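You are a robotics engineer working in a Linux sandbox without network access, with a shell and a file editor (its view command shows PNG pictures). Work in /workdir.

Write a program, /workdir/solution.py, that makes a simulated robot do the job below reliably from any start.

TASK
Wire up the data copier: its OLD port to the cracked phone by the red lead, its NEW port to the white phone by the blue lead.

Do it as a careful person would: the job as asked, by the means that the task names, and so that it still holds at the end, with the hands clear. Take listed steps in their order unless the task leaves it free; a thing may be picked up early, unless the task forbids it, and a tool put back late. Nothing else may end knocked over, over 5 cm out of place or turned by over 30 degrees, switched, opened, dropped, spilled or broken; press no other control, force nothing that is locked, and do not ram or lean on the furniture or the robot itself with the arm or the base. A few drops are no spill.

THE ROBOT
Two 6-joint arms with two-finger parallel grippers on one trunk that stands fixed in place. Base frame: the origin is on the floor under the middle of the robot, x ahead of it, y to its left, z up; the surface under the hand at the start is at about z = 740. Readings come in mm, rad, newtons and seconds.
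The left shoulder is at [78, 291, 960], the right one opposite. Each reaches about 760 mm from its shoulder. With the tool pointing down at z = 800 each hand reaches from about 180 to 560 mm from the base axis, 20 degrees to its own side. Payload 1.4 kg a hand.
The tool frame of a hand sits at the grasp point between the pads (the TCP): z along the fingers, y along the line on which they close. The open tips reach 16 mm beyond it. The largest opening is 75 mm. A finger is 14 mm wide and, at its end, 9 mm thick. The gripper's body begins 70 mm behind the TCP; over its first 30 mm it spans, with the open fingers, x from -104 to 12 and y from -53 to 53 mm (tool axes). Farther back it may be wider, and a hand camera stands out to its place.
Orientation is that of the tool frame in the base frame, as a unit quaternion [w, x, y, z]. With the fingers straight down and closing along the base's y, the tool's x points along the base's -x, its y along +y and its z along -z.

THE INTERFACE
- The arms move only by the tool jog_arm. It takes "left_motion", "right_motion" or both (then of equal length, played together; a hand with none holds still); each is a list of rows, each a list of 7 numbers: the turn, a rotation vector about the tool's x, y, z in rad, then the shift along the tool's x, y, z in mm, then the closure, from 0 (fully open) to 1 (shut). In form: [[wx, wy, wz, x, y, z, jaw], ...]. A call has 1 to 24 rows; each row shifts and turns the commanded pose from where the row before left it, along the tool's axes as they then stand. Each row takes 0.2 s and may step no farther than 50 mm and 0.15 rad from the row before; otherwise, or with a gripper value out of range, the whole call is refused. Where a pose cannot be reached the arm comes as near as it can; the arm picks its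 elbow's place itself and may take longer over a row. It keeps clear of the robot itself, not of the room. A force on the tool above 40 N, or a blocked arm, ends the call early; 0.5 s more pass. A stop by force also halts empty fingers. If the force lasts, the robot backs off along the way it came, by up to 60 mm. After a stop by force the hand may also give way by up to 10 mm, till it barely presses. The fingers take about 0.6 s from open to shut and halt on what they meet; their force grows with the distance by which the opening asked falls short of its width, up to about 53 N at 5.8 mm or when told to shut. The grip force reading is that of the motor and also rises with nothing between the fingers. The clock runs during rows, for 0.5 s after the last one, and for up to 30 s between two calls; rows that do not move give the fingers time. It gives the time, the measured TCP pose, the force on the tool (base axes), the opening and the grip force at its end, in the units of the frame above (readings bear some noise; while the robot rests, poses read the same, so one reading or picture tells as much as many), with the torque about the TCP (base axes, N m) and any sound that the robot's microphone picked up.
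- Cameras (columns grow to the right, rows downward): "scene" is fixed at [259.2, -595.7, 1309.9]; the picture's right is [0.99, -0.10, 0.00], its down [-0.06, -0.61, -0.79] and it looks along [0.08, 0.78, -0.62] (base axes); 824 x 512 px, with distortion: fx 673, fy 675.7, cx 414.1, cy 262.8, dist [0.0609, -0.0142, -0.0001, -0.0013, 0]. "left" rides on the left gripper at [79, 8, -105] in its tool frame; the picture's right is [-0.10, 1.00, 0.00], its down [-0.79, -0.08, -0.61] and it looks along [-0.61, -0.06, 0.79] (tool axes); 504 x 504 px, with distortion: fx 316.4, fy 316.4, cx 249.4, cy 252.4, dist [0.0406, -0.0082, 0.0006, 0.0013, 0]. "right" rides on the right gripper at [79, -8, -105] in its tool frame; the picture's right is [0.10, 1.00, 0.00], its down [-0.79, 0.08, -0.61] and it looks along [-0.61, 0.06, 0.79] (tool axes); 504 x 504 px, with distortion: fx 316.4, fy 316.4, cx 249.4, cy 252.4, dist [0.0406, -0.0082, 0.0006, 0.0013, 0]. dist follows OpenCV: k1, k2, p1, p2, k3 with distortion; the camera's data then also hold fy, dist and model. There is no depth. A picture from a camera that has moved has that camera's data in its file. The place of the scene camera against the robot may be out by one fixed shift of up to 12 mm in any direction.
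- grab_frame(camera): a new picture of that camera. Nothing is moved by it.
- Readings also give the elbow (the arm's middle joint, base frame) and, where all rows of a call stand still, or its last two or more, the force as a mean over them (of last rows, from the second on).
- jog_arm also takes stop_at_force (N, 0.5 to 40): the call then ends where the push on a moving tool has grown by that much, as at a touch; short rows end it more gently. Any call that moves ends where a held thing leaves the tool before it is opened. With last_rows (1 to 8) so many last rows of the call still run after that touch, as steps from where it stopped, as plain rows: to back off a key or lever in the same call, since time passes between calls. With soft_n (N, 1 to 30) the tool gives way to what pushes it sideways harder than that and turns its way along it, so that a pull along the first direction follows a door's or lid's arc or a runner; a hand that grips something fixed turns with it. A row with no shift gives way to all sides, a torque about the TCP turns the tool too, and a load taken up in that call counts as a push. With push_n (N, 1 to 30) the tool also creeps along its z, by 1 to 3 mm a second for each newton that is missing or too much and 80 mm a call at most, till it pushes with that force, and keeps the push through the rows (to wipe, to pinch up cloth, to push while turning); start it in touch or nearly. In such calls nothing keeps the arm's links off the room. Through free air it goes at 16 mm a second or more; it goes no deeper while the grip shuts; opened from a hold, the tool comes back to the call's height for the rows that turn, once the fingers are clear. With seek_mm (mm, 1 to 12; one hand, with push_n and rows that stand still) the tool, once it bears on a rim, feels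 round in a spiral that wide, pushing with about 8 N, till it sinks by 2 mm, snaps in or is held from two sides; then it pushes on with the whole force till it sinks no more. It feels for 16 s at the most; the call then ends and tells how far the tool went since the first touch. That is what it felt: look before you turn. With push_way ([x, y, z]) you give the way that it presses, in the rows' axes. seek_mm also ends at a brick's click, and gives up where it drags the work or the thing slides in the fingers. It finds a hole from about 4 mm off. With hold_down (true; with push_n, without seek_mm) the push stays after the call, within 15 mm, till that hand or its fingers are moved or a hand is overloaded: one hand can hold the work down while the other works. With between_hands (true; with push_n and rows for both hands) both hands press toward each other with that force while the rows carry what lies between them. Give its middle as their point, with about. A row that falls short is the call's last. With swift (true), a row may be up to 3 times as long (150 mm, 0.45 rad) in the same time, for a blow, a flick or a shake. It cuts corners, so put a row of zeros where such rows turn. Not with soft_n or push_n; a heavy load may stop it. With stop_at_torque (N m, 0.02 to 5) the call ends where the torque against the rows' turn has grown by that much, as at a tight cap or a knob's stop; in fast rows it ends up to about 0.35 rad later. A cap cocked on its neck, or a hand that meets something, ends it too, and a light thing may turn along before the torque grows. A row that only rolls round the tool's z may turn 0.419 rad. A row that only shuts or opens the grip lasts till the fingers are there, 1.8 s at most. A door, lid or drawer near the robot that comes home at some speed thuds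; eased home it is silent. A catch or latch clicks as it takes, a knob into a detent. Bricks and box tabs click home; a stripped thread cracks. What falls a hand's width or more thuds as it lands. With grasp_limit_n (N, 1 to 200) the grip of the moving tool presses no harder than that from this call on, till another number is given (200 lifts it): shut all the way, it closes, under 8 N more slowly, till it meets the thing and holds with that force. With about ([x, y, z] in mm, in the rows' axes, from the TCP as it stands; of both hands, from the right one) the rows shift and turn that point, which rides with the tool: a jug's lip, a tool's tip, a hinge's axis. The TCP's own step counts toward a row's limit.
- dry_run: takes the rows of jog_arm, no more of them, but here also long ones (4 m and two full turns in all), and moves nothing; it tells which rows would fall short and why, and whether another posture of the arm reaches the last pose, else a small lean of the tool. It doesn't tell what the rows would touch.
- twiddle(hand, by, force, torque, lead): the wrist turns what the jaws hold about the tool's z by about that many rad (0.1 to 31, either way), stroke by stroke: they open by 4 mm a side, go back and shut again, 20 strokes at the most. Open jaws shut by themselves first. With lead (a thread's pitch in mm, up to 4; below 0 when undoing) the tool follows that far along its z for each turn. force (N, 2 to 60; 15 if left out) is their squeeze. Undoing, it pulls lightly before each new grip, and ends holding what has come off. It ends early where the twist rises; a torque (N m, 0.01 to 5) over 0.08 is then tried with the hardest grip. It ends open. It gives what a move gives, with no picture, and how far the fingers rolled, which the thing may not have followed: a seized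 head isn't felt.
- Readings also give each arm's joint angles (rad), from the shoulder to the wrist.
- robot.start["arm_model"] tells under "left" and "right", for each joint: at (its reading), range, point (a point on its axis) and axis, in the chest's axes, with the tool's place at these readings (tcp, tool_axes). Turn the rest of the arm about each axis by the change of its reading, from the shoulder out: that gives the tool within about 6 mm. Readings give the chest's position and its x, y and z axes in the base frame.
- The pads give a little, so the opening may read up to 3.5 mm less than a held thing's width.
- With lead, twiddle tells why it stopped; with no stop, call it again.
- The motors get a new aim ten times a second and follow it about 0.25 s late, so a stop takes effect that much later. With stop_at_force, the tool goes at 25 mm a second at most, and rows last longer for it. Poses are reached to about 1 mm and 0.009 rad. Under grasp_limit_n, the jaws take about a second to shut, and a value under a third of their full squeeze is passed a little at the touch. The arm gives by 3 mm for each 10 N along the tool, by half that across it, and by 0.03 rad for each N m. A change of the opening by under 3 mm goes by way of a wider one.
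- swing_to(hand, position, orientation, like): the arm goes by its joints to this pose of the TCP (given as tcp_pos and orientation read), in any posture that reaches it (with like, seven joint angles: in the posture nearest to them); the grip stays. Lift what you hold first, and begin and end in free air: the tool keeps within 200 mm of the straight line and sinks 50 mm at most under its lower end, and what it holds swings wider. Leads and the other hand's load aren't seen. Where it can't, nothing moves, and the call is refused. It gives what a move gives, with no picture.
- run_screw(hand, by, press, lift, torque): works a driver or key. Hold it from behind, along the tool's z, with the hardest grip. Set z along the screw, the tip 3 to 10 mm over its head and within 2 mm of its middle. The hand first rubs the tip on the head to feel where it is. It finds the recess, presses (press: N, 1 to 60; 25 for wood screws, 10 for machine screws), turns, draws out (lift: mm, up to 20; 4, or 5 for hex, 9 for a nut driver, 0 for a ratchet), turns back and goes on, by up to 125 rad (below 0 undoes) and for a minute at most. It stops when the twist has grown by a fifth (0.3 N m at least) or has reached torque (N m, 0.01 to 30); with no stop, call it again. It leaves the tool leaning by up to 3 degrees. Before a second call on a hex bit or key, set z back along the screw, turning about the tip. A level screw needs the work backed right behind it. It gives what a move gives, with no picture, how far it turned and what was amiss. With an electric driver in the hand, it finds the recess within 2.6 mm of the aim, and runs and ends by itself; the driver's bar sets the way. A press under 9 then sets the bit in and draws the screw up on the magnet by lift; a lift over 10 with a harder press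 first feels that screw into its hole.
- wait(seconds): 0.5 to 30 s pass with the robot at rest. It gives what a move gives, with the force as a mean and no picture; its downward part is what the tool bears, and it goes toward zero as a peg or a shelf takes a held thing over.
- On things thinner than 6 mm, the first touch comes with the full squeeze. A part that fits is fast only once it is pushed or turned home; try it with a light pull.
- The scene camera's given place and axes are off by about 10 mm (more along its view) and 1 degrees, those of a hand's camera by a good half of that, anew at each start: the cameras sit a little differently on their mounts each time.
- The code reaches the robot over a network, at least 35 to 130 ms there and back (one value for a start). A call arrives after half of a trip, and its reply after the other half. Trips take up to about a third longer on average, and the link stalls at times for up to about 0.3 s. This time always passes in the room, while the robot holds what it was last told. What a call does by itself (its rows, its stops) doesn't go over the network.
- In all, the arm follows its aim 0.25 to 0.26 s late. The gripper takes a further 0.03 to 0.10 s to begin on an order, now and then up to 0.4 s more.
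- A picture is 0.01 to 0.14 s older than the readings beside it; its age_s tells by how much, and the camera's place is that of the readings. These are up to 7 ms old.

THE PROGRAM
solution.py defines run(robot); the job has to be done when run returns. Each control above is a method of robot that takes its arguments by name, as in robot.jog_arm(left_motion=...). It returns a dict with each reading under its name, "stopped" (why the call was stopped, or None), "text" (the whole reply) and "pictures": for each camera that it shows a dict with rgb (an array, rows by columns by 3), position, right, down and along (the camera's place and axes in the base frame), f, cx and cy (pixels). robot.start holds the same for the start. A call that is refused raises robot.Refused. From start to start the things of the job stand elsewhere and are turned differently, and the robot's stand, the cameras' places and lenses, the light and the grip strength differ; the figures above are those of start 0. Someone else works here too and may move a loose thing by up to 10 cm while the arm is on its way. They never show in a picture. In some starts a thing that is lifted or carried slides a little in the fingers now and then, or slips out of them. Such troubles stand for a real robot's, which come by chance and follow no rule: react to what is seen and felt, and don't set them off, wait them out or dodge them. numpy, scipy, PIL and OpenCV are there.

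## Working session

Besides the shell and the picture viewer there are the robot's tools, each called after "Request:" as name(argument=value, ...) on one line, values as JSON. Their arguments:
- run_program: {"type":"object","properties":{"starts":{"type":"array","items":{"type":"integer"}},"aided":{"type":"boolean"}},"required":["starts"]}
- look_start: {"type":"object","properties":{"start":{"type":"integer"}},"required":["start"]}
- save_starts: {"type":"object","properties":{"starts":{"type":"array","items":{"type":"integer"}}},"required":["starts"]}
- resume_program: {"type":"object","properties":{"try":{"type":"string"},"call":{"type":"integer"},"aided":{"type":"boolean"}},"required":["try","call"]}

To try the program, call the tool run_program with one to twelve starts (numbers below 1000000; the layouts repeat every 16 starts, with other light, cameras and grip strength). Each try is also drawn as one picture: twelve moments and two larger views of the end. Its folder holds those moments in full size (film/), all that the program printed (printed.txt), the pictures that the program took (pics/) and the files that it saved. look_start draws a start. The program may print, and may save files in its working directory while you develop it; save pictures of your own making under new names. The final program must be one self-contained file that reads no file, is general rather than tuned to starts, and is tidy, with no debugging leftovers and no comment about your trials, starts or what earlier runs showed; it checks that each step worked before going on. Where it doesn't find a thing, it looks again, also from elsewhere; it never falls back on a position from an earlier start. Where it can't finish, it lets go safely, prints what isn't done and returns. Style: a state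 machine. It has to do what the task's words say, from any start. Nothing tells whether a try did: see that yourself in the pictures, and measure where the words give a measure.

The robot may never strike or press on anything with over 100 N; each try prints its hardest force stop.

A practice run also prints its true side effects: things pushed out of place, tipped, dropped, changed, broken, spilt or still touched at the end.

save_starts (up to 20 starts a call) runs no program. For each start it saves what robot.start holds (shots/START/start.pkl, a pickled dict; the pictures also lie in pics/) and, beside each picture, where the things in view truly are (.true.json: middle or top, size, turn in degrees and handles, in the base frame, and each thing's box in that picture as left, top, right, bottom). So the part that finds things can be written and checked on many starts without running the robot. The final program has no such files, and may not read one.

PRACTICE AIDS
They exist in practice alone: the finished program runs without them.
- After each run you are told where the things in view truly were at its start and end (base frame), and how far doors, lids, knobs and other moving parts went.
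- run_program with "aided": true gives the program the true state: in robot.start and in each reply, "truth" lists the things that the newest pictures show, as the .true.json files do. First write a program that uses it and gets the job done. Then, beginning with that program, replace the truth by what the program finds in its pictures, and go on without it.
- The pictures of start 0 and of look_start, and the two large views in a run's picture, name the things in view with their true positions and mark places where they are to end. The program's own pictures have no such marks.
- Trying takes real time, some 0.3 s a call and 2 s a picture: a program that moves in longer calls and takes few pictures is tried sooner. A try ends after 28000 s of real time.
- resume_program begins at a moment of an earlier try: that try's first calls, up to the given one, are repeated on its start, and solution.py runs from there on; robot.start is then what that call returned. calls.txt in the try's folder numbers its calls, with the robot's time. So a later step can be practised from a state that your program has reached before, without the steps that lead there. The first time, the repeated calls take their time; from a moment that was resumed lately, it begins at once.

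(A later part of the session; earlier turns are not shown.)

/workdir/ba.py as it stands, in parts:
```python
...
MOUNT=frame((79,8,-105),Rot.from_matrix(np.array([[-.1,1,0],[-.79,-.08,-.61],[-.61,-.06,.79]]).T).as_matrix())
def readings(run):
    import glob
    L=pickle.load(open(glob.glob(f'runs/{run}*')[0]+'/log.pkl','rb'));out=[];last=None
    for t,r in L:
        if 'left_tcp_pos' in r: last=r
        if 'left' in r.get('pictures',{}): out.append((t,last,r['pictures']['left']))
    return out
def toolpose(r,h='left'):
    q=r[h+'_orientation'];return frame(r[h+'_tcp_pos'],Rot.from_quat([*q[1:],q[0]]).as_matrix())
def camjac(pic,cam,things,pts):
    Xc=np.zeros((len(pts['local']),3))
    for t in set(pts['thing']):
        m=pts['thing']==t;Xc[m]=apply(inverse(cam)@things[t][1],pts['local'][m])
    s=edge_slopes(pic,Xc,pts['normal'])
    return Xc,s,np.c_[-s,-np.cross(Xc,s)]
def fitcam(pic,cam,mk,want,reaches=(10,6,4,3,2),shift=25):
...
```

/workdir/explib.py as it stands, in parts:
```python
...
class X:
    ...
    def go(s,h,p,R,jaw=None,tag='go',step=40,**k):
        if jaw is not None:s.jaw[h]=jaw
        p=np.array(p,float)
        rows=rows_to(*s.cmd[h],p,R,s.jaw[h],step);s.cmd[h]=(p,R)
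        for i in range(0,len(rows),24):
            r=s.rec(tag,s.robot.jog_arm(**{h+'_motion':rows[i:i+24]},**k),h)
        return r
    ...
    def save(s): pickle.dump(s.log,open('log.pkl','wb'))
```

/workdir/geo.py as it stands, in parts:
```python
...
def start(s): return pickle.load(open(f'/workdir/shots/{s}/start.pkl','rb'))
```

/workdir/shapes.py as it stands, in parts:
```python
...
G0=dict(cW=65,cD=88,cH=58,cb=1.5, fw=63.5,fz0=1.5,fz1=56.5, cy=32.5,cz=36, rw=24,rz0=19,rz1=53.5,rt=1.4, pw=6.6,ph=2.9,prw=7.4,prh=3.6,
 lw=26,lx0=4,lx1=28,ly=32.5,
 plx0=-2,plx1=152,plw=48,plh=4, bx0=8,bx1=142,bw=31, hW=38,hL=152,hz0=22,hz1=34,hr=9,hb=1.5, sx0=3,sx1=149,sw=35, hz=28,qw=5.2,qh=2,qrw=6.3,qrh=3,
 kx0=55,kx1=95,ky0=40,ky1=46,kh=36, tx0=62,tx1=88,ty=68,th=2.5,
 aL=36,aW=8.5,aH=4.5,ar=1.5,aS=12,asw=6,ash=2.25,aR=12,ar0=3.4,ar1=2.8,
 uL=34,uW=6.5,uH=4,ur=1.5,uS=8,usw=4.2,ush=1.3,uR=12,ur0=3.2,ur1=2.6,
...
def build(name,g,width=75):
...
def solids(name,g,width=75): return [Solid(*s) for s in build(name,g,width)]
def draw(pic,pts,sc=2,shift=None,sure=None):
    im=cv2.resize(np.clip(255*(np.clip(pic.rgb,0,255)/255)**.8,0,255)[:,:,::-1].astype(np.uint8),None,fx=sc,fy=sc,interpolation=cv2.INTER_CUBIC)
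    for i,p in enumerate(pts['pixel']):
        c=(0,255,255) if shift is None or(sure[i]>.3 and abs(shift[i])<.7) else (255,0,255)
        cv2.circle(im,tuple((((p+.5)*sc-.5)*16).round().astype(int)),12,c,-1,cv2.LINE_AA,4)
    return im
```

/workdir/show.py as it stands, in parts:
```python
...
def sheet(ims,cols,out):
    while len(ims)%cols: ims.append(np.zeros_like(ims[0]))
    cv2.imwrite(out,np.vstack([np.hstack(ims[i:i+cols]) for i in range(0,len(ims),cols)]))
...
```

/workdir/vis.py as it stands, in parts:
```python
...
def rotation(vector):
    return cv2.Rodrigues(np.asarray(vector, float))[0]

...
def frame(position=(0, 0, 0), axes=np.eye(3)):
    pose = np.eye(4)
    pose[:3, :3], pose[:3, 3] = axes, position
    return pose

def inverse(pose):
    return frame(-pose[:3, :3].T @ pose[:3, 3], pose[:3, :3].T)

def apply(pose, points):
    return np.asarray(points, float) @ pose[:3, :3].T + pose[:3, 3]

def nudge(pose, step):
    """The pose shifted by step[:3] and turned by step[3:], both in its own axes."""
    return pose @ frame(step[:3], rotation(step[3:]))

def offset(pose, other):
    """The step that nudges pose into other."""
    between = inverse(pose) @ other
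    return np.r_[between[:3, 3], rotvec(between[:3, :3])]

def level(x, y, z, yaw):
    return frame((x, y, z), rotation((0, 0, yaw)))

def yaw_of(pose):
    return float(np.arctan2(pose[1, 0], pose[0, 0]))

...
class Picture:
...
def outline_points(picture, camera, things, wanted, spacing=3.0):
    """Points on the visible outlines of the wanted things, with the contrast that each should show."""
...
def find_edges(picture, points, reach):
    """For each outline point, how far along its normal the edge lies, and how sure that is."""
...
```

```bash
cd /workdir; cat > ba2.py <<'E'
from ba import *
import os
rad=np.radians
TRUE={'wide red':(395,28,-151),'small red':(539,83,-169),'wide blue':(362,-83,-176),'small blue':(211,-116,-158)}
def adjust(g,poses,data,free,reaches,fixed={},priors=None,mount=None,verbose=True):
    """data: dicts with pic, cam, key (layout), width; poses[key][name]; mount[key]"""
    g_start=dict(g)
    for reach in reaches:
        names=sorted({n for k in poses for n in poses[k]});S={n:solids(n,g) for n in names}
        dV={}
        def dverts(n):
            if n not in dV:
                b=build(n,g);dV[n]={}
                for j,f in enumerate(free):
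                    h=dict(g);h[f]+=1e-3;c=build(n,h)
                    for s in range(len(b)):
                        d=(c[s][0]-b[s][0])/1e-3
                        if abs(d).max()>1e-6:dV[n][s,j]=d
            return dV[n]
        idx={};N=len(free)
        for k in poses:
            for n in poses[k]: idx[k,n]=N;N+=3
            idx[k,'mount']=N;N+=6
        for d in data:d['i']=N;N+=6
        rows=[]
        for d in data:
            pic,cam,k=d['pic'],d['cam'],d['key'];ns=list(poses[k])+['hand']
            th=[(S[n],poses[k][n]) for n in poses[k]]+[(solids('hand',g,d['width']),cam@inverse(mount[k]))]
            pts=outline_points(pic,cam,th,d.get('want',range(len(th))));e,w=find_edges(pic,pts,reach);d['res']=(pts,e,w)
            Xc,s,Jc=camjac(pic,cam,th,pts);cols=list(range(len(free)))+list(range(d['i'],d['i']+6));J=[np.zeros((len(e),len(free))),Jc*(pts['thing']<len(ns)-1)[:,None]]
            for t,n in enumerate(ns):
                m=pts['thing']==t
                if not m.any():continue
                so=(s@(inverse(cam)@th[t][1])[:3,:3])*m[:,None]
                if n=='hand':J.append(Jc*m[:,None]);cols+=range(idx[k,'mount'],idx[k,'mount']+6)
                else:J.append(np.c_[so[:,:2],np.cross(pts['local'],so)[:,2]]);cols+=range(idx[k,n],idx[k,n]+3)
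                for (si,j),dv in dverts(n).items():
                    mm=m&(pts['solid']==si)
                    if mm.any():
                        b=pts['bary'][mm];J[0][mm,j]=(so[mm]*(dv[b[:,0].astype(int)]*(1-b[:,2:])+dv[b[:,1].astype(int)]*b[:,2:])).sum(1)
            rows.append((np.array(cols),np.hstack(J),e,w))
        x=np.zeros(N)
        for it in range(5):
            A=np.zeros((N,N));b=np.zeros(N)
            for cols,J,e,w in rows:
                ww=w/(1+((e-J@x[cols])/(reach*.3))**2)/(reach*.5)**2
                A[np.ix_(cols,cols)]+=J.T@(J*ww[:,None]);b[cols]+=J.T@(ww*e)
            def prior(i,sig,want):
                sig=np.atleast_1d(np.array(sig,float));r=np.arange(i,i+len(sig));A[r,r]+=1/sig**2;b[r]+=np.array(want)/sig**2
            for j,f in enumerate(free):prior(j,2,(g_start[f]-g[f])*.3)
            for d in data:prior(d['i'],[5,5,5,.03,.03,.03],0)
            for k in poses:
                prior(idx[k,'mount'],[4,4,4,.008,.008,.008],offset(mount[k],MOUNT))
                for n in poses[k]:
                    if (k,n) in fixed:
                        c=fixed[k,n];a=rad(c[2]+90);q='a' if n[0]=='w' else 'u';dd=(48 if q=='a' else 42)/2-g[q+'S']
                        prior(idx[k,n],[.05,.05,.005],offset(poses[k][n],level(c[0]+dd*np.cos(a),c[1]+dd*np.sin(a),poses[k][n][2,3],a))[[0,1,5]])
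                    else:prior(idx[k,n],[5,5,.05],0)
            x=np.linalg.solve(A,b)
        for j,f in enumerate(free):g[f]=float(g[f]+x[j])
        for d in data:d['cam']=nudge(d['cam'],x[d['i']:d['i']+6])
        for k in poses:
            mount[k]=nudge(mount[k],x[idx[k,'mount']:idx[k,'mount']+6])
            for n in poses[k]:
                v=x[idx[k,n]:idx[k,n]+3];poses[k][n]=nudge(poses[k][n],np.r_[v[:2],0,0,0,v[2]])
        E=np.concatenate([r[2] for r in rows]);W=np.concatenate([r[3] for r in rows])
        print(reach,len(E),'inl',np.mean((abs(E)<.7)&(W>.3)).round(3),'med',np.median(abs(E[W>.3])).round(3))
if __name__=='__main__':
    g,poses,data=pickle.load(open('tmp/ba0.pkl','rb'))
    g.update(plx0=4,plx1=141,plw=44.5,plh=7,bx0=15,bx1=130,bw=29,hW=36,hL=146,hz0=28.5,hz1=40.5,hz=34.6,sx0=4,sx1=142,sw=33,kx0=64,kx1=100,ky0=38,ky1=43.5,kh=36.6,tx0=65,tx1=89,ty=66.6,aL=28,uL=26,aR=8,uR=8,qrw=6,qw=5,qw2=5.3,cW=64.5)
    poses['cracked']=level(575,48,740,-.785);poses['white']=level(309,-223,740,-.785)
    for n,c in TRUE.items():
        a=rad(c[2]+90);dd=12 if n[0]=='w' else 13;poses[n]=level(c[0]+dd*np.cos(a),c[1]+dd*np.sin(a),poses[n][2,3],a)
    RR={r:readings(r) for r in('002','003')};S={n:solids(n,g) for n in poses};H=solids('hand',g)
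    for d in data:
        t,r,p=RR[d['run']][d['k']];d.update(pic=Picture(p),key=0,width=r['left_width'],r=r)
        mk=lambda cam:[(S[n],poses[n]) for n in poses]+[(H,cam@inverse(MOUNT))]
        d['cam']=fitcam(d['pic'],nudge(d['pic'].told,[12,-9,-2,.065,.005,-.055]),mk,range(7),(12,8,6,4),30)[0]
    for k in range(26,32):
        t,r,p=RR['003'][k];pic=Picture(p);data.append(dict(run='003',k=k,pic=pic,cam=pic.told,key=0,width=r['left_width'],want=[7],r=r))
    free=[f for f in g if f not in('aW','aH','uW','uH','cb','hb','aR','uR','gz','gx','gx3','gt3','gb3','gz3','bx1')]
    mount={0:MOUNT.copy()};P={0:poses}
    adjust(g,P,data,[],(8,6),{(0,n):c for n,c in TRUE.items()},mount=mount)
    adjust(g,P,data,free,(6,6,4,4,3,3,2,2),{(0,n):c for n,c in TRUE.items()},mount=mount)
    print({k:round(v,2) for k,v in g.items()});print(offset(MOUNT,mount[0])*[1,1,1,57.3,57.3,57.3])
    for n in poses:print(n,poses[n][:3,3],np.degrees(yaw_of(poses[n])).round(1))
    print([(d['k'],round(float(np.mean((abs(d['res'][1])<.7)&(d['res'][2]>.3))),2)) for d in data])
    sheet([draw(d['pic'],d['res'][0],2,*d['res'][1:])[200:760] for d in data if (d['run'],d['k']) in [('002',6),('002',12),('002',17),('003',7),('003',11),('003',17)]],2,'tmp/a.png')
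    pickle.dump((g,poses,mount,[{k:v for k,v in d.items() if k not in('pic','res')} for d in data]),open('tmp/ba1.pkl','wb'))
E
time python3 ba2.py
```

```text
8 35287 inl 0.253 med 1.286
6 35435 inl 0.327 med 0.9
6 37109 inl 0.362 med 0.835
6 39018 inl 0.653 med 0.365
4 39734 inl 0.721 med 0.316
4 40110 inl 0.785 med 0.225
3 40095 inl 0.787 med 0.223
3 40093 inl 0.79 med 0.212
2 40094 inl 0.793 med 0.207
2 40064 inl 0.793 med 0.193
{'cW': 64.82, 'cD': 88.78, 'cH': 59.85, 'cb': 1.5, 'fw': 63.4, 'fz0': 2.03, 'fz1': 58.63, 'cy': 31.97, 'cz': 38.78, 'rw': 25.03, 'rz0': 21.08, 'rz1': 56.61, 'rt': 2.1, 'pw': 6.72, 'ph': 2.9, 'prw': 7.4, 'prh': 3.6, 'lw': 24.69, 'lx0': 3.71, 'lx1': 29.27, 'ly': 31.97, 'plx0': 6.46, 'plx1': 153.58, 'plw': 45.46, 'plh': 6.18, 'bx0': 14.45, 'bx1': 130, 'bw': 29.53, 'hW': 37.81, 'hL': 155.47, 'hz0': 27.16, 'hz1': 40.63, 'hr': 9.89, 'hb': 1.5, 'sx0': 3.81, 'sx1': 149.81, 'sw': 34.09, 'hz': 33.72, 'qw': 4.31, 'qh': 1.3, 'qrw': 5.79, 'qrh': 2.97, 'kx0': 66.29, 'kx1': 104.84, 'ky0': 38.2, 'ky1': 44.65, 'kh': 37.26, 'tx0': 69.43, 'tx1': 91.27, 'ty': 67.73, 'th': 3.17, 'aL': 29.97, 'aW': 8.5, 'aH': 4.5, 'ar': 2.46, 'aS': 8.67, 'asw': 6.43, 'ash': 1.37, 'aR': 8, 'ar0': 3.3, 'ar1': 2.52, 'uL': 25.67, 'uW': 6.5, 'uH': 4, 'ur': 2.33, 'uS': 8.0, 'usw': 4.16, 'ush': -0.35, 'uR': 8, 'ur0': 3.25, 'ur1': 2.54, 'gx': 7, 'gz': 16, 'gt0': 2.74, 'gb0': -5.25, 'gz1': -11.0, 'gt1': 7.4, 'gb1': -26.0, 'gz2': -54.99, 'gt2': 25.23, 'gb2': -56.68, 'gz3': -58, 'gt3': 25, 'gb3': -104, 'gx3': 7, 'qw2': 4.96, 'qh2': 1.85}
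[ 4.99 -1.73  6.67  0.62 -0.24 -0.27]
copier [445.6 -92.4 740. ] -45.1
cracked [576.45  38.43 740.  ] -45.0
white [ 314.58 -223.09  740.  ] -45.2
wide red [402.3   14.64 744.5 ] -60.9
small red [541.54  70.12 744.  ] -78.8
wide blue [363.18 -98.4  744.5 ] -86.4
small blue [ 215.89 -128.09  744.  ] -68.1
[(1, 0.77), (2, 0.75), (3, 0.8), (4, 0.84), (5, 0.85), (6, 0.86), (7, 0.85), (8, 0.89), (9, 0.85), (10, 0.79), (11, 0.8), (12, 0.59), (13, 0.71), (14, 0.73), (15, 0.8), (16, 0.83), (17, 0.79), (18, 0.81), (19, 0.53), (20, 0.84), (1, 0.76), (2, 0.74), (3, 0.79), (4, 0.78), (5, 0.82), (6, 0.82), (7, 0.81), (8, 0.68), (9, 0.85), (10, 0.83), (11, 0.85), (12, 0.83), (14, 0.75), (15, 0.82), (16, 0.86), (17, 0.83), (18, 0.8), (19, 0.76), (20, 0.82), (21, 0.38), (22, 0.8), (23, 0.89), (24, 0.8), (25, 0.63), (26, 0.92), (27, 0.9), (28, 0.77), (29, 0.84), (30, 0.67), (31, 0.72)]
real	1m5.934s
user	2m0.510s
sys	0m1.521s
```

View /workdir/tmp/a.png

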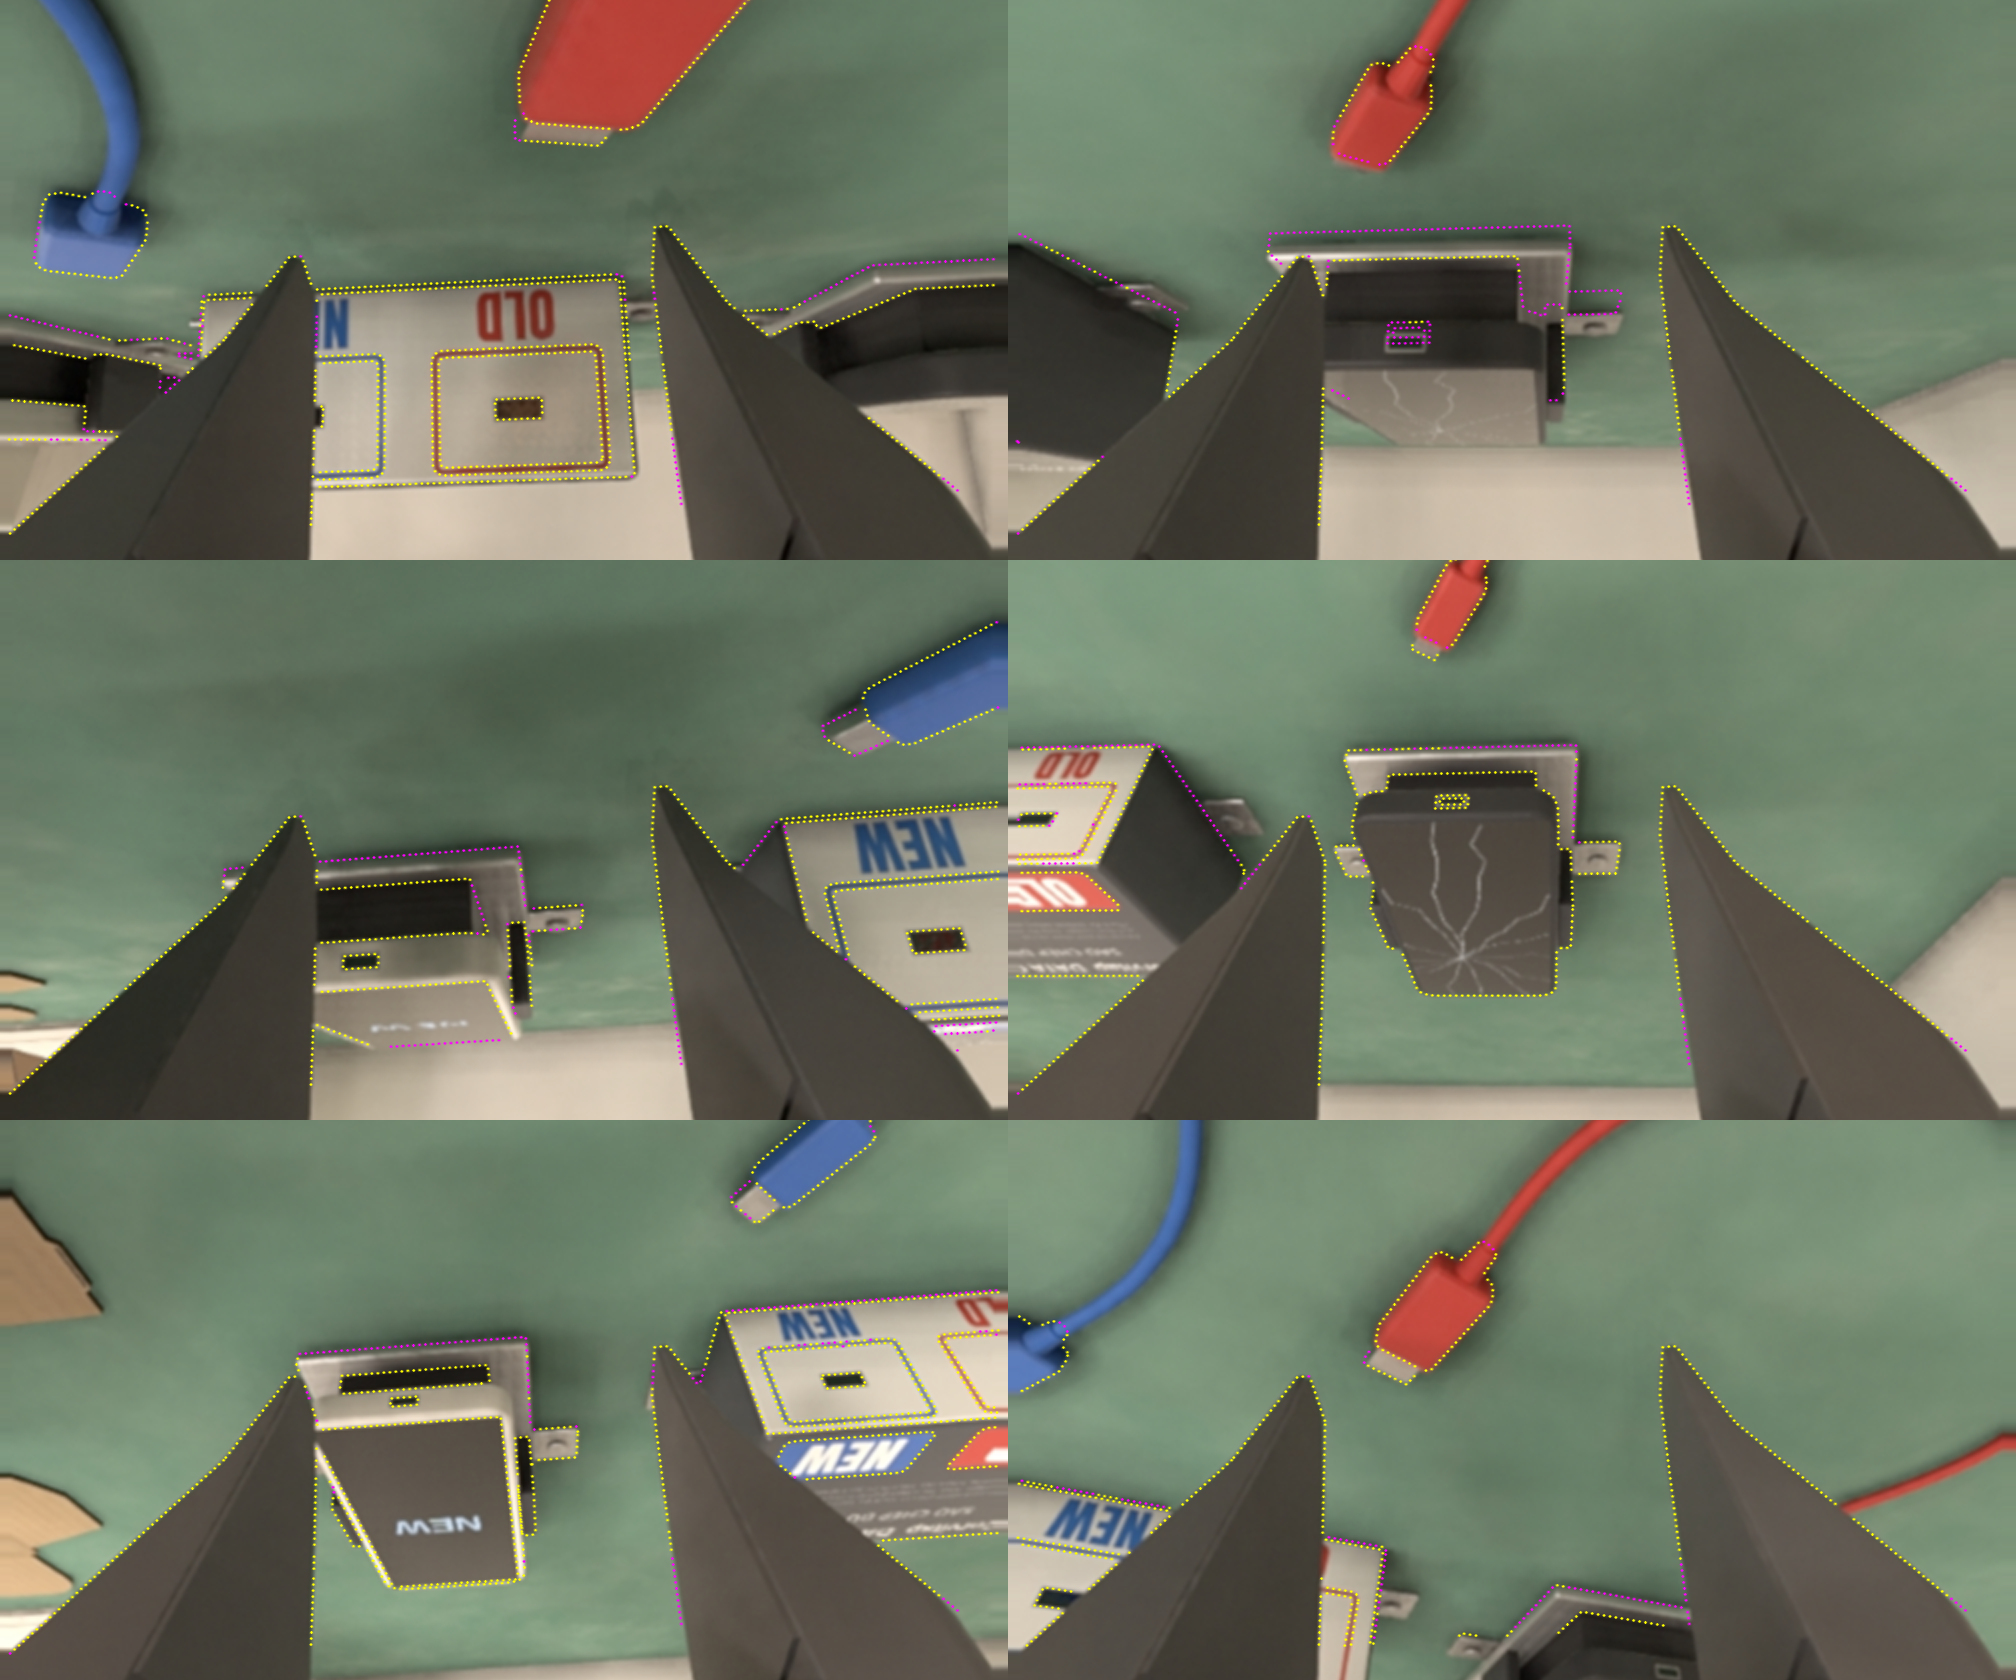

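```bash
cd /workdir; cat > arm.py <<'E'
from vis import *
class Chain:
    """Forward and inverse kinematics of one arm."""
    def __init__(self, start, side):
        model = start['arm_model'][side]
        self.live = [i for i, (low, high) in enumerate(model['range']) if high > low]
        chest = frame(start['chest position'], Rot.from_matrix(np.array(start['chest axes'], float).T).as_matrix())
        self.points = apply(chest, np.array(model['point'])[self.live])
        self.axes = np.array(model['axis'])[self.live] @ chest[:3, :3].T
        self.axes /= np.linalg.norm(self.axes, axis=1)[:, None]
        self.zero = np.array(model['at'])[self.live]
        self.limits = np.array(model['range'])[self.live]
        self.tool = chest @ frame(model['tcp'], Rot.from_matrix(np.array(model['tool_axes'], float).T).as_matrix())
    def walk(self, joints):
        moved, points, axes = np.eye(4), [], []
        for point, axis, angle in zip(self.points, self.axes, joints - self.zero):
            points.append(apply(moved, point))
            axes.append(moved[:3, :3] @ axis)
            turn = rotation(axis * angle)
            moved = moved @ frame(point - turn @ point, turn)
        return moved @ self.tool, np.array(points), np.array(axes)
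    def pose(self, joints):
        return self.walk(joints)[0]
    def jacobian(self, joints):
        """The tool's pose and its motion, in its own axes, for each joint's turn."""
        tool, points, axes = self.walk(joints)
        return tool, np.hstack([np.cross(axes, tool[:3, 3] - points) @ tool[:3, :3], axes @ tool[:3, :3]]).T
    def solve(self, target, guess):
        joints, scale = np.array(guess, float), np.array([1, 1, 1, 200, 200, 200])
        for _ in range(60):
            tool, slopes = self.jacobian(joints)
            error, slopes = offset(tool, target) * scale, slopes * scale[:, None]
            if np.abs(error).max() < 1e-3:
                break
            step = np.linalg.solve(slopes.T @ slopes + 25 * np.eye(6), slopes.T @ error)
            joints += step * min(1, 0.3 / np.abs(step).max())
        return joints, float(np.abs(error).max())
E
cat > t3.py <<'E'
from ba import *; from arm import *
g,poses,mount,data=pickle.load(open('tmp/ba1.pkl','rb'))
st=pickle.load(open('runs/002_start0/log.pkl','rb'))[0][1];ch=Chain(st,'left')
for d in data[:44]:
    if (d['run'],d['k']) in[('002',12),('002',19),('003',21),('003',25)]:continue
    r=d['r'];q=np.array(r['left_joint angles'])[ch.live];T=d['cam']@inverse(mount[0]);Tr=toolpose(r)
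    q2,_=ch.solve(Tr,q);q3,_=ch.solve(T,q)
    print(d['k'],q,'fk',offset(Tr,ch.pose(q))[:3].round(1),'tcp',(T[:3,3]-Tr[:3,3]).round(1),'dq',np.degrees(q3-q2).round(1))
E
python3 t3.py
```

```text
1 [0.48 0.17 1.64 1.32 1.56 0.48] fk [-0.9 -1.4  0.4] tcp [ 0.2  5.2 -0.8] dq [-1.6  1.5 -1.1  2.  -0.8  1. ]
2 [ 0.77  0.88  0.85  1.23  1.57 -0.01] fk [-0.3  1.1  1.7] tcp [ 1.8 14.1 -5.7] dq [-1.8  1.2 -0.8  2.4 -0.8  0.9]
3 [ 0.78  0.52  1.78  0.24  1.57 -0.01] fk [-0.8  0.9  2.2] tcp [  2.5  15.2 -13.2] dq [-2.2  1.7 -0.7  2.5 -1.9  0. ]
4 [ 0.78  0.62  1.83  0.07  1.57 -0.01] fk [-0.3  1.5  0.6] tcp [  3.   17.  -10.5] dq [-2.4  1.2 -0.8  2.8 -2.  -0.2]
5 [ 0.76  0.73  1.73  0.07  1.56 -0.02] fk [-1.   1.4  1.3] tcp [  2.3  15.2 -10.7] dq [-2.2  1.4 -1.1  3.  -2.1 -0.2]
6 [ 0.76  0.69  1.93 -0.25  1.56 -0.02] fk [-1.   2.   2.4] tcp [  3.3  14.9 -14.1] dq [-2.3  1.7 -1.4  3.2 -2.4 -0.3]
7 [ 0.83  0.69  1.9  -0.2   1.84  0.29] fk [0.8 0.9 1.4] tcp [  4.7  17.1 -14.1] dq [-2.5  1.3 -0.2  1.7 -2.4 -0.5]
8 [ 0.69  0.69  1.89 -0.19  1.27 -0.32] fk [0.9 1.5 0.7] tcp [  1.   15.4 -12.1] dq [-2.2  1.5 -1.4  3.8 -2.3  0. ]
9 [ 0.87  0.69  1.84 -0.1   1.63  0.06] fk [-1.7 -0.1  1.8] tcp [  3.8  15.8 -13.6] dq [-2.3  1.5 -0.8  2.6 -2.2 -0.2]
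10 [0.87 0.6  1.8  0.04 1.63 0.07] fk [0.5 1.6 1.5] tcp [  4.2  17.4 -14.8] dq [-2.4  1.5 -0.3  2.3 -2.  -0.2]
11 [ 0.37  0.82  1.35  0.39  1.35 -0.34] fk [-0.8 -1.   1.5] tcp [-1.6  9.1 -6.7] dq [-1.5  2.1 -3.2  4.4 -1.8  1.2]
13 [ 0.34  0.87  1.6  -0.06  1.27 -0.33] fk [-1.2  2.   1.2] tcp [ -0.7   7.9 -10.1] dq [-1.8  2.4 -3.5  4.6 -3.3  1.1]
14 [ 0.4   0.85  1.55  0.05  1.55 -0.02] fk [0.1 0.9 1.1] tcp [ -1.1   9.4 -10.1] dq [-1.7  1.7 -2.2  3.3 -2.4  0.6]
15 [ 0.37  0.81  1.29  0.47  1.34 -0.34] fk [0.6 1.1 0.7] tcp [-2.8  8.6 -6.9] dq [-1.4  1.9 -2.8  4.1 -2.   1.1]
16 [1.15 0.74 1.41 0.4  1.77 0.3 ] fk [-1.5  0.6  1.1] tcp [  6.   18.  -16.4] dq [-1.9  1.   0.8  1.8 -1.5 -0.4]
17 [1.15 0.85 1.47 0.24 1.77 0.3 ] fk [-1.  -1.4  0.9] tcp [  5.2  19.6 -17.2] dq [-1.8  1.   1.   1.4 -1.2 -0.3]
18 [ 1.17  0.81  1.69 -0.09  1.83  0.28] fk [-0.4  1.3  0.6] tcp [  9.3  22.4 -19.3] dq [-2.5  1.   1.3  1.  -2.1 -0.8]
20 [1.14 0.77 1.36 0.44 1.77 0.29] fk [-0.1  1.4  0.7] tcp [  7.   20.3 -17. ] dq [-2.1  0.7  1.4  1.4 -1.5 -0.4]
1 [ 0.75  0.23  1.7   0.86  1.57 -0.03] fk [-0.6  1.   1.3] tcp [-0.3 12.8 -6.8] dq [-2.1  1.  -0.2  2.2 -1.2  0.5]
2 [0.81 1.1  0.52 1.35 1.68 0.63] fk [-1.1 -0.4  0. ] tcp [ -1.4  19.8 -13.9] dq [-1.7  1.9 -0.4  3.4 -0.6  0.7]
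3 [ 0.76  0.76  1.25  0.79  1.57 -0.02] fk [-1.2  0.5  1.5] tcp [ 0.4 12.7 -8.6] dq [-1.6  1.7 -1.4  3.  -1.1  0.5]
4 [ 0.56  0.58  1.66  0.44  1.18 -0.64] fk [-0.8  1.2  1.5] tcp [-1.5 10.6 -7.3] dq [-1.7  2.  -2.4  4.2 -1.8  0.5]
5 [ 0.75  0.39  2.07 -0.01  1.55 -0.03] fk [-0.4  1.3  1.6] tcp [  2.4  14.5 -12.3] dq [-2.6  1.6 -0.8  2.5 -2.5 -0.3]
6 [0.96 0.52 1.75 0.37 1.94 0.6 ] fk [0.3 0.4 1.3] tcp [  4.8  17.6 -12.5] dq [-2.3  0.9  0.7  1.1 -1.4 -0.5]
7 [ 0.39  0.98  0.87  0.96  1.44 -0.37] fk [-0.4  1.5  1.1] tcp [-2.7  9.9 -5.4] dq [-1.5  2.9 -4.6  4.9 -1.7  1.1]
8 [ 0.2   0.93  1.03  0.87  1.03 -1.02] fk [1.6 0.5 1. ] tcp [-3.5  7.2 -2.8] dq [-1.4  3.1 -5.2  5.6 -2.3  1.2]
9 [ 0.29  0.58  1.78  0.16  1.26 -0.39] fk [-0.3  0.6  1.7] tcp [-1.9  8.1 -7.6] dq [-1.7  2.  -2.6  4.  -2.3  1. ]
10 [0.51 0.56 1.72 0.26 1.71 0.21] fk [-0.3  0.9  1.1] tcp [-0.2 11.  -7.9] dq [-1.8  1.3 -1.3  2.6 -1.9  0.5]
11 [1.15 0.89 1.03 0.88 1.7  0.34] fk [-0.7 -0.2  0.3] tcp [  6.4  19.5 -13. ] dq [-1.8  1.   0.7  2.3 -0.7  0.2]
12 [ 1.02  0.56  1.75  0.25  1.41 -0.24] fk [-0.   2.   1.5] tcp [  3.5  19.4 -15.6] dq [-2.2  1.4  0.1  2.9 -1.8 -0.4]
14 [ 0.7   0.82  1.19  1.12  1.57 -0.35] fk [-1.5 -0.1 -0.1] tcp [ 2.4 11.6 -2.5] dq [-1.9  1.7 -2.1  2.9 -1.   0.9]
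15 [ 0.72  1.    1.1   1.04  1.57 -0.33] fk [-1.3  1.5 -0.2] tcp [ 3.3 15.2 -1.2] dq [-2.2  2.2 -3.3  4.4 -1.1  0.3]
16 [ 0.65  0.6   1.87  0.28  1.41 -0.36] fk [-1.4  0.4  0.9] tcp [-0.3 12.3 -6.5] dq [-2.   1.8 -2.1  4.  -1.6  0.2]
17 [0.68 0.71 1.62 0.56 1.65 0.31] fk [-1.9 -0.3  1.6] tcp [ 2.  12.2 -5.3] dq [-2.   1.9 -2.1  3.3 -1.3  0.1]
18 [ 0.68  0.74  1.55  0.7   1.35 -1.04] fk [1.1 1.  0.5] tcp [ 0.5 16.4 -5.7] dq [-2.3  1.7 -1.7  3.6 -1.4  0.4]
19 [ 0.38  0.93  1.23  0.63  1.31 -0.62] fk [0.5 0.6 1.6] tcp [-2.8  9.7 -4.9] dq [-1.6  2.3 -3.5  4.6 -1.8  1. ]
20 [0.42 1.1  0.89 0.88 1.59 0.07] fk [-0.9  0.5  1.5] tcp [-0.5 10.9 -3.8] dq [-1.6  2.8 -4.7  4.8 -1.5  0.8]
22 [ 0.9   1.2   0.48  1.45  1.56 -0.15] fk [-1.2  2.   0.6] tcp [ 3.6 15.  -5.6] dq [-1.7  2.8 -3.7  4.1 -0.6  0.6]
23 [ 0.9   0.77  1.58  0.38  1.52 -0.14] fk [-0.9  1.3  0.6] tcp [  2.1  18.1 -10.3] dq [-2.1  1.5 -0.9  3.4 -1.4 -0.1]
24 [0.9  0.93 1.22 0.76 1.7  0.53] fk [-0.2  0.6  0.5] tcp [ 4.6 19.1 -8.2] dq [-2.1  1.1 -0.2  2.3 -0.8  0.2]
```

```bash
cd /workdir; cat > t4.py <<'E'
from ba import *; from arm import *
from scipy.optimize import least_squares
g,poses,mount,data=pickle.load(open('tmp/ba1.pkl','rb'))
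st=pickle.load(open('runs/002_start0/log.pkl','rb'))[0][1];ch=Chain(st,'left')
D=[]
for d in data[:44]:
    if (d['run'],d['k']) in[('002',12),('002',19),('003',21),('003',25)]:continue
    r=d['r'];q=np.array(r['left_joint angles'])[ch.live];D.append((q,toolpose(r),d['cam']@inverse(mount[0])))
B0=frame((60,300,920))
def pred(x,q,Tr,mode):
    T,P,A=ch.walk(q)
    dq=x[:6].copy()
    if 'g' in mode:
        com=apply(T,[-40,0,-120]); dq+=x[18:24]*np.einsum('ij,ij->i',A,np.cross(com-P,[0,0,-1.]))/300
    M=ch.pose(q+dq)
    if 'r' in mode: M=M@inverse(T)@Tr
    if 'b' in mode: M=nudge(B0,x[6:12])@inverse(B0)@M
    if 't' in mode: M=nudge(M,x[12:18])
    return M
for mode in['','b','t','bt','g','bg','btg','btr','btgr']:
    f=lambda x:np.r_[np.concatenate([offset(pred(x,q,Tr,mode),T)*[1,1,1,200,200,200] for q,Tr,T in D]),x/np.r_[[.05]*6,[10]*3,[.03]*3,[5]*3,[.02]*3,[.03]*6]]
    r=least_squares(f,np.zeros(24));e=r.fun[:-24].reshape(-1,6)
    print(mode,np.sqrt((e**2).mean(0))*[1,1,1,.286,.286,.286],'dq',np.degrees(r.x[:6]),'B',r.x[6:12]*[1,1,1,57,57,57],'t',r.x[12:18]*[1,1,1,57,57,57],np.degrees(r.x[18:]))
E
python3 t4.py
```

```text
 [4.62 2.83 1.82 0.59 0.41 0.39] dq [-1.83  1.2  -0.76  2.91 -1.59  0.36] B [0. 0. 0. 0. 0. 0.] t [0. 0. 0. 0. 0. 0.] [0. 0. 0. 0. 0. 0.]
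b [1.24 1.34 1.28 0.25 0.31 0.17] dq [-0.23  2.32  0.07  2.78 -2.18  2.24] B [12.26  7.54 -2.52 -0.25 -2.29  0.09] t [0. 0. 0. 0. 0. 0.] [0. 0. 0. 0. 0. 0.]
t [4.01 2.31 2.34 0.44 0.4  0.33] dq [-1.23  1.25 -0.57  3.42 -1.47  0.59] B [ 0.  0. -0. -0.  0.  0.] t [-4.02  5.41 -0.45 -0.11 -0.8  -0.31] [0. 0. 0. 0. 0. 0.]
bt [1.13 1.26 1.27 0.23 0.3  0.15] dq [-0.21  2.03 -0.19  3.39 -2.25  1.92] B [11.88  7.28 -4.78  0.01 -2.    0.08] t [-2.07  0.63 -1.88 -0.08 -0.48 -0.33] [0. 0. 0. 0. 0. 0.]
g [4.38 2.46 1.84 0.53 0.42 0.37] dq [-1.83  1.66 -1.42  2.69 -1.55  0.37] B [-0.  0. -0. -0. -0. -0.] t [ 0.  0. -0.  0.  0.  0.] [ -0.    -0.27   0.57   2.26 -11.37  -0.  ]
bg [1.11 1.28 1.26 0.26 0.27 0.18] dq [-0.23  0.84  0.24  2.95 -2.18  2.25] B [12.57  7.41 -5.15 -0.11 -2.13  0.09] t [-0. -0.  0.  0.  0.  0.] [-0.    0.59 -0.25  1.64 -2.01  0.01]
btg [1.11 1.22 1.25 0.21 0.27 0.16] dq [-0.22  0.57  0.12  3.46 -2.25  1.92] B [12.43  7.26 -5.9   0.12 -1.88  0.08] t [-1.95  0.34 -0.77 -0.08 -0.51 -0.32] [-0.    0.61 -0.24  1.48  0.57  0.01]
btr [1.16 1.34 1.24 0.24 0.29 0.16] dq [-0.26  1.97 -0.28  3.54 -2.17  1.93] B [12.9   6.42 -6.51  0.   -1.94  0.1 ] t [-1.95  0.75 -2.36 -0.05 -0.5  -0.25] [0. 0. 0. 0. 0. 0.]
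btgr [1.15 1.29 1.23 0.22 0.26 0.17] dq [-0.26  0.61 -0.26  3.58 -2.18  1.92] B [13.41  6.44 -7.23  0.12 -1.81  0.1 ] t [-1.83  0.45 -1.21 -0.05 -0.53 -0.25] [0.   0.56 0.11 1.25 0.53 0.01]
```

```bash
cd /workdir
cat explib.py arm.py vis.py | grep -v "^from vis" > solution.py; cat vis.py explib.py arm.py | grep -v "^from vis" > solution.py; cat >> solution.py <<'E'
def run(robot):
    x=X(robot);x.rec0=x.rec
    import builtins
    def rec(tag,r,h='left'):
        x.log.append((tag,r));x.r=r;return r
    x.rec=rec
    try:
        ch=Chain(robot.start,'left')
        x.go('right',[260,-450,1060],tool(0,25))
        x.go('left',[380,-40,900],tool(-45,25))
        x.go('left',[380,-50,815],tool(-45,30))
        q0,_=ch.solve(frame(*x.cmd['left']),np.array(x.r['left_joint angles'])[ch.live])
        amp=np.radians([.9,1.0,1.4,2.2,2.5,2.5]);per=np.array([36,28,44,32,40,24])
        for k in range(90):
            q=q0+amp*(2/np.pi)*np.arcsin(np.sin(2*np.pi*k/per))
            T=ch.pose(q);x.go('left',T[:3,3],T[:3,:3]);x.r['qc']=q
            x.pic('left')
        x.go('left',[380,-40,900],tool(-45,25))
    finally: x.save()
E
```

```text
(no output)
```

Request:
run_program(starts=[0,13])

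```text
start 0: the program ran to its end; ended at 107 s after 184 calls; force stops 0; side effects: none; picture: runs/004_start0/film.png
truly, at the start (base frame, mm): red data lead middle [439.0, 135.0, 742.0]; wide red plug middle [395.0, 28.0, 744.0], turned -151.0 degrees; small red plug middle [539.0, 83.0, 744.0], turned -169.0 degrees; blue data lead middle [267.0, -18.0, 742.0]; wide blue plug middle [362.0, -83.0, 744.0], turned -176.0 degrees; small blue plug middle [211.0, -116.0, 744.0], turned -158.0 degrees; mailer left inner wall middle [164.0, -267.0, 741.0], turned to 0.0 degrees (shut 90.0, open 0.0)
truly, at the end (base frame, mm): wide red plug middle [395.0, 28.0, 744.0], turned -151.0 degrees; blue data lead middle [267.0, -18.0, 742.0]; wide blue plug middle [362.0, -83.0, 744.0], turned -176.0 degrees; mailer leaflet middle [278.0, -738.0, 873.0], turned -135.0 degrees
truly, parts that move: mailer left inner wall turns from 90 (shut) to 0 (open) degrees: 0 at the start, 0 to 0 on the way, 0 at the end

start 13: the program ran to its end; ended at 124 s after 184 calls; force stops 0; side effects: none; picture: runs/004_start13/film.png
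truly, at the start (base frame, mm): red data lead middle [471.0, 98.0, 742.0]; wide red plug middle [462.0, -18.0, 744.0], turned -133.0 degrees; small red plug middle [582.0, 80.0, 744.0], turned -151.0 degrees; blue data lead middle [247.0, -48.0, 742.0]; wide blue plug middle [362.0, -61.0, 744.0], turned -148.0 degrees; small blue plug middle [243.0, -160.0, 744.0], turned -130.0 degrees; mailer left inner wall middle [129.0, -303.0, 741.0], turned to 0.0 degrees (shut 90.0, open 0.0)
truly, at the end (base frame, mm): red data lead middle [471.0, 98.0, 742.0]; wide red plug middle [462.0, -18.0, 744.0], turned -133.0 degrees; small red plug middle [582.0, 80.0, 744.0], turned -151.0 degrees; blue data lead middle [247.0, -48.0, 742.0]; wide blue plug middle [362.0, -61.0, 744.0], turned -148.0 degrees; small blue plug middle [243.0, -160.0, 744.0], turned -130.0 degrees; mailer left inner wall middle [129.0, -303.0, 741.0], turned to 0.0 degrees (shut 90.0, open 0.0); mailer leaflet middle [243.0, -773.0, 873.0], turned -135.0 degrees
truly, parts that move: mailer left inner wall turns from 90 (shut) to 0 (open) degrees: 0 at the start, 0 to 0 on the way, 0 at the end
```

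```bash
cd /workdir; cat > t5.py <<'E'
from ba import *; from arm import *
import matplotlib; matplotlib.use('Agg')
E
python3 -c "import matplotlib" ; cat > plot.py <<'E'
import cv2,numpy as np
COL=[(200,0,0),(0,0,220),(0,150,0),(0,0,0),(200,0,200),(0,160,200)]
def panel(series,title='',w=330,h=250,line=True):
    im=np.full((h,w,3),255,np.uint8)
    X=np.concatenate([np.asarray(s[0],float) for s in series]);Y=np.concatenate([np.asarray(s[1],float) for s in series])
    x0,x1,y0,y1=X.min(),X.max()+1e-9,Y.min(),Y.max()+1e-9
    f=lambda x,y:np.c_[35+(np.asarray(x)-x0)/(x1-x0)*(w-45),h-20-(np.asarray(y)-y0)/(y1-y0)*(h-40)].round().astype(np.int32)
    if y0<0<y1: cv2.polylines(im,[f([x0,x1],[0,0])],False,(200,200,200))
    for s,c in zip(series,COL):
        p=f(*s)
        if line: cv2.polylines(im,[p],False,c,1,cv2.LINE_AA)
        for q in p: cv2.circle(im,tuple(q),1,c,-1)
    for t,o in((title,(60,12)),(f'{y1:.2f}',(0,22)),(f'{y0:.2f}',(0,h-22)),(f'{x0:.1f}',(35,h-4)),(f'{x1:.1f}',(w-40,h-4))):cv2.putText(im,t,o,0,.4,(0,0,0))
    return im
E
cat > t5.py <<'E'
from ba import *; from arm import *; from plot import *
g,poses,mount,data=pickle.load(open('tmp/ba1.pkl','rb'))
ims=[]
for run in('004_start0','004_start13'):
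    st=pickle.load(open(f'runs/{run}/log.pkl','rb'))[0][1];ch=Chain(st,'left');R=readings(run)[1:]
    qc=np.array([r['qc'] for t,r,p in R]);q=np.array([np.array(r['left_joint angles'])[ch.live] for t,r,p in R])
    print(np.diff([r['t'] for t,r,p in R]).round(1)[:30])
    tau=[]
    for (t,r,p),qq in zip(R,q):
        T,J=ch.jacobian(qq);tau.append(J.T@np.r_[T[:3,:3].T@r['left_contact_force']/1000,T[:3,:3].T@r['left_ft_torque']])
    tau=np.array(tau);k=np.arange(len(q))
    ims+=[panel([(k,np.degrees(qc[:,j]-qc[0,j])),(k,np.degrees(q[:,j]-qc[0,j]))],f'j{j}') for j in range(6)]
    ims+=[panel([(np.degrees(qc[:,j]-q[:,j]),tau[:,j])],f'tau vs lag {j}',line=False) for j in range(6)]
    if run=='004_start0':
        S={n:solids(n,g) for n in poses};H=solids('hand',g);qt=[];off=[14,-10,0,.075,.01,-.035]
        for (t,r,p),qq in zip(R,q):
            pic=Picture(p);mk=lambda cam:[(S[n],poses[n]) for n in poses]+[(H,cam@inverse(mount[0]))]
            cam=fitcam(pic,nudge(pic.told,off),mk,range(7),(4,2,2),12)[0];off=offset(pic.told,cam)
            qt.append(ch.solve(cam@inverse(mount[0]),qq)[0])
        qt=np.array(qt);ims+=[panel([(k,np.degrees(q[:,j]-q[:,j].mean())),(k,np.degrees(qt[:,j]-qt[:,j].mean()))],f'read/true j{j}') for j in range(6)]
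sheet(ims,6,'tmp/a.png')
E
python3 t5.py
```

```text
[0.8 1.6 1.6 0.8 0.8 0.8 0.9 0.8 0.9 1.8 1.6 0.8 0.8 0.9 1.  1.6 0.8 0.8 0.9 1.  0.9 0.8 1.  0.9 1.7 1.6 0.9 1.  0.8 0.8]
[1.  1.1 0.9 1.  0.9 1.3 0.9 1.  0.9 1.8 1.  1.  1.8 0.9 1.  1.7 1.7 1.  1.  1.7 1.7 1.7 1.  1.7 1.8 1.8 0.9 1.  0.9 1.8]Traceback (most recent call last):
  File "<string>", line 1, in <module>
    import matplotlib
ModuleNotFoundError: No module named 'matplotlib'
```

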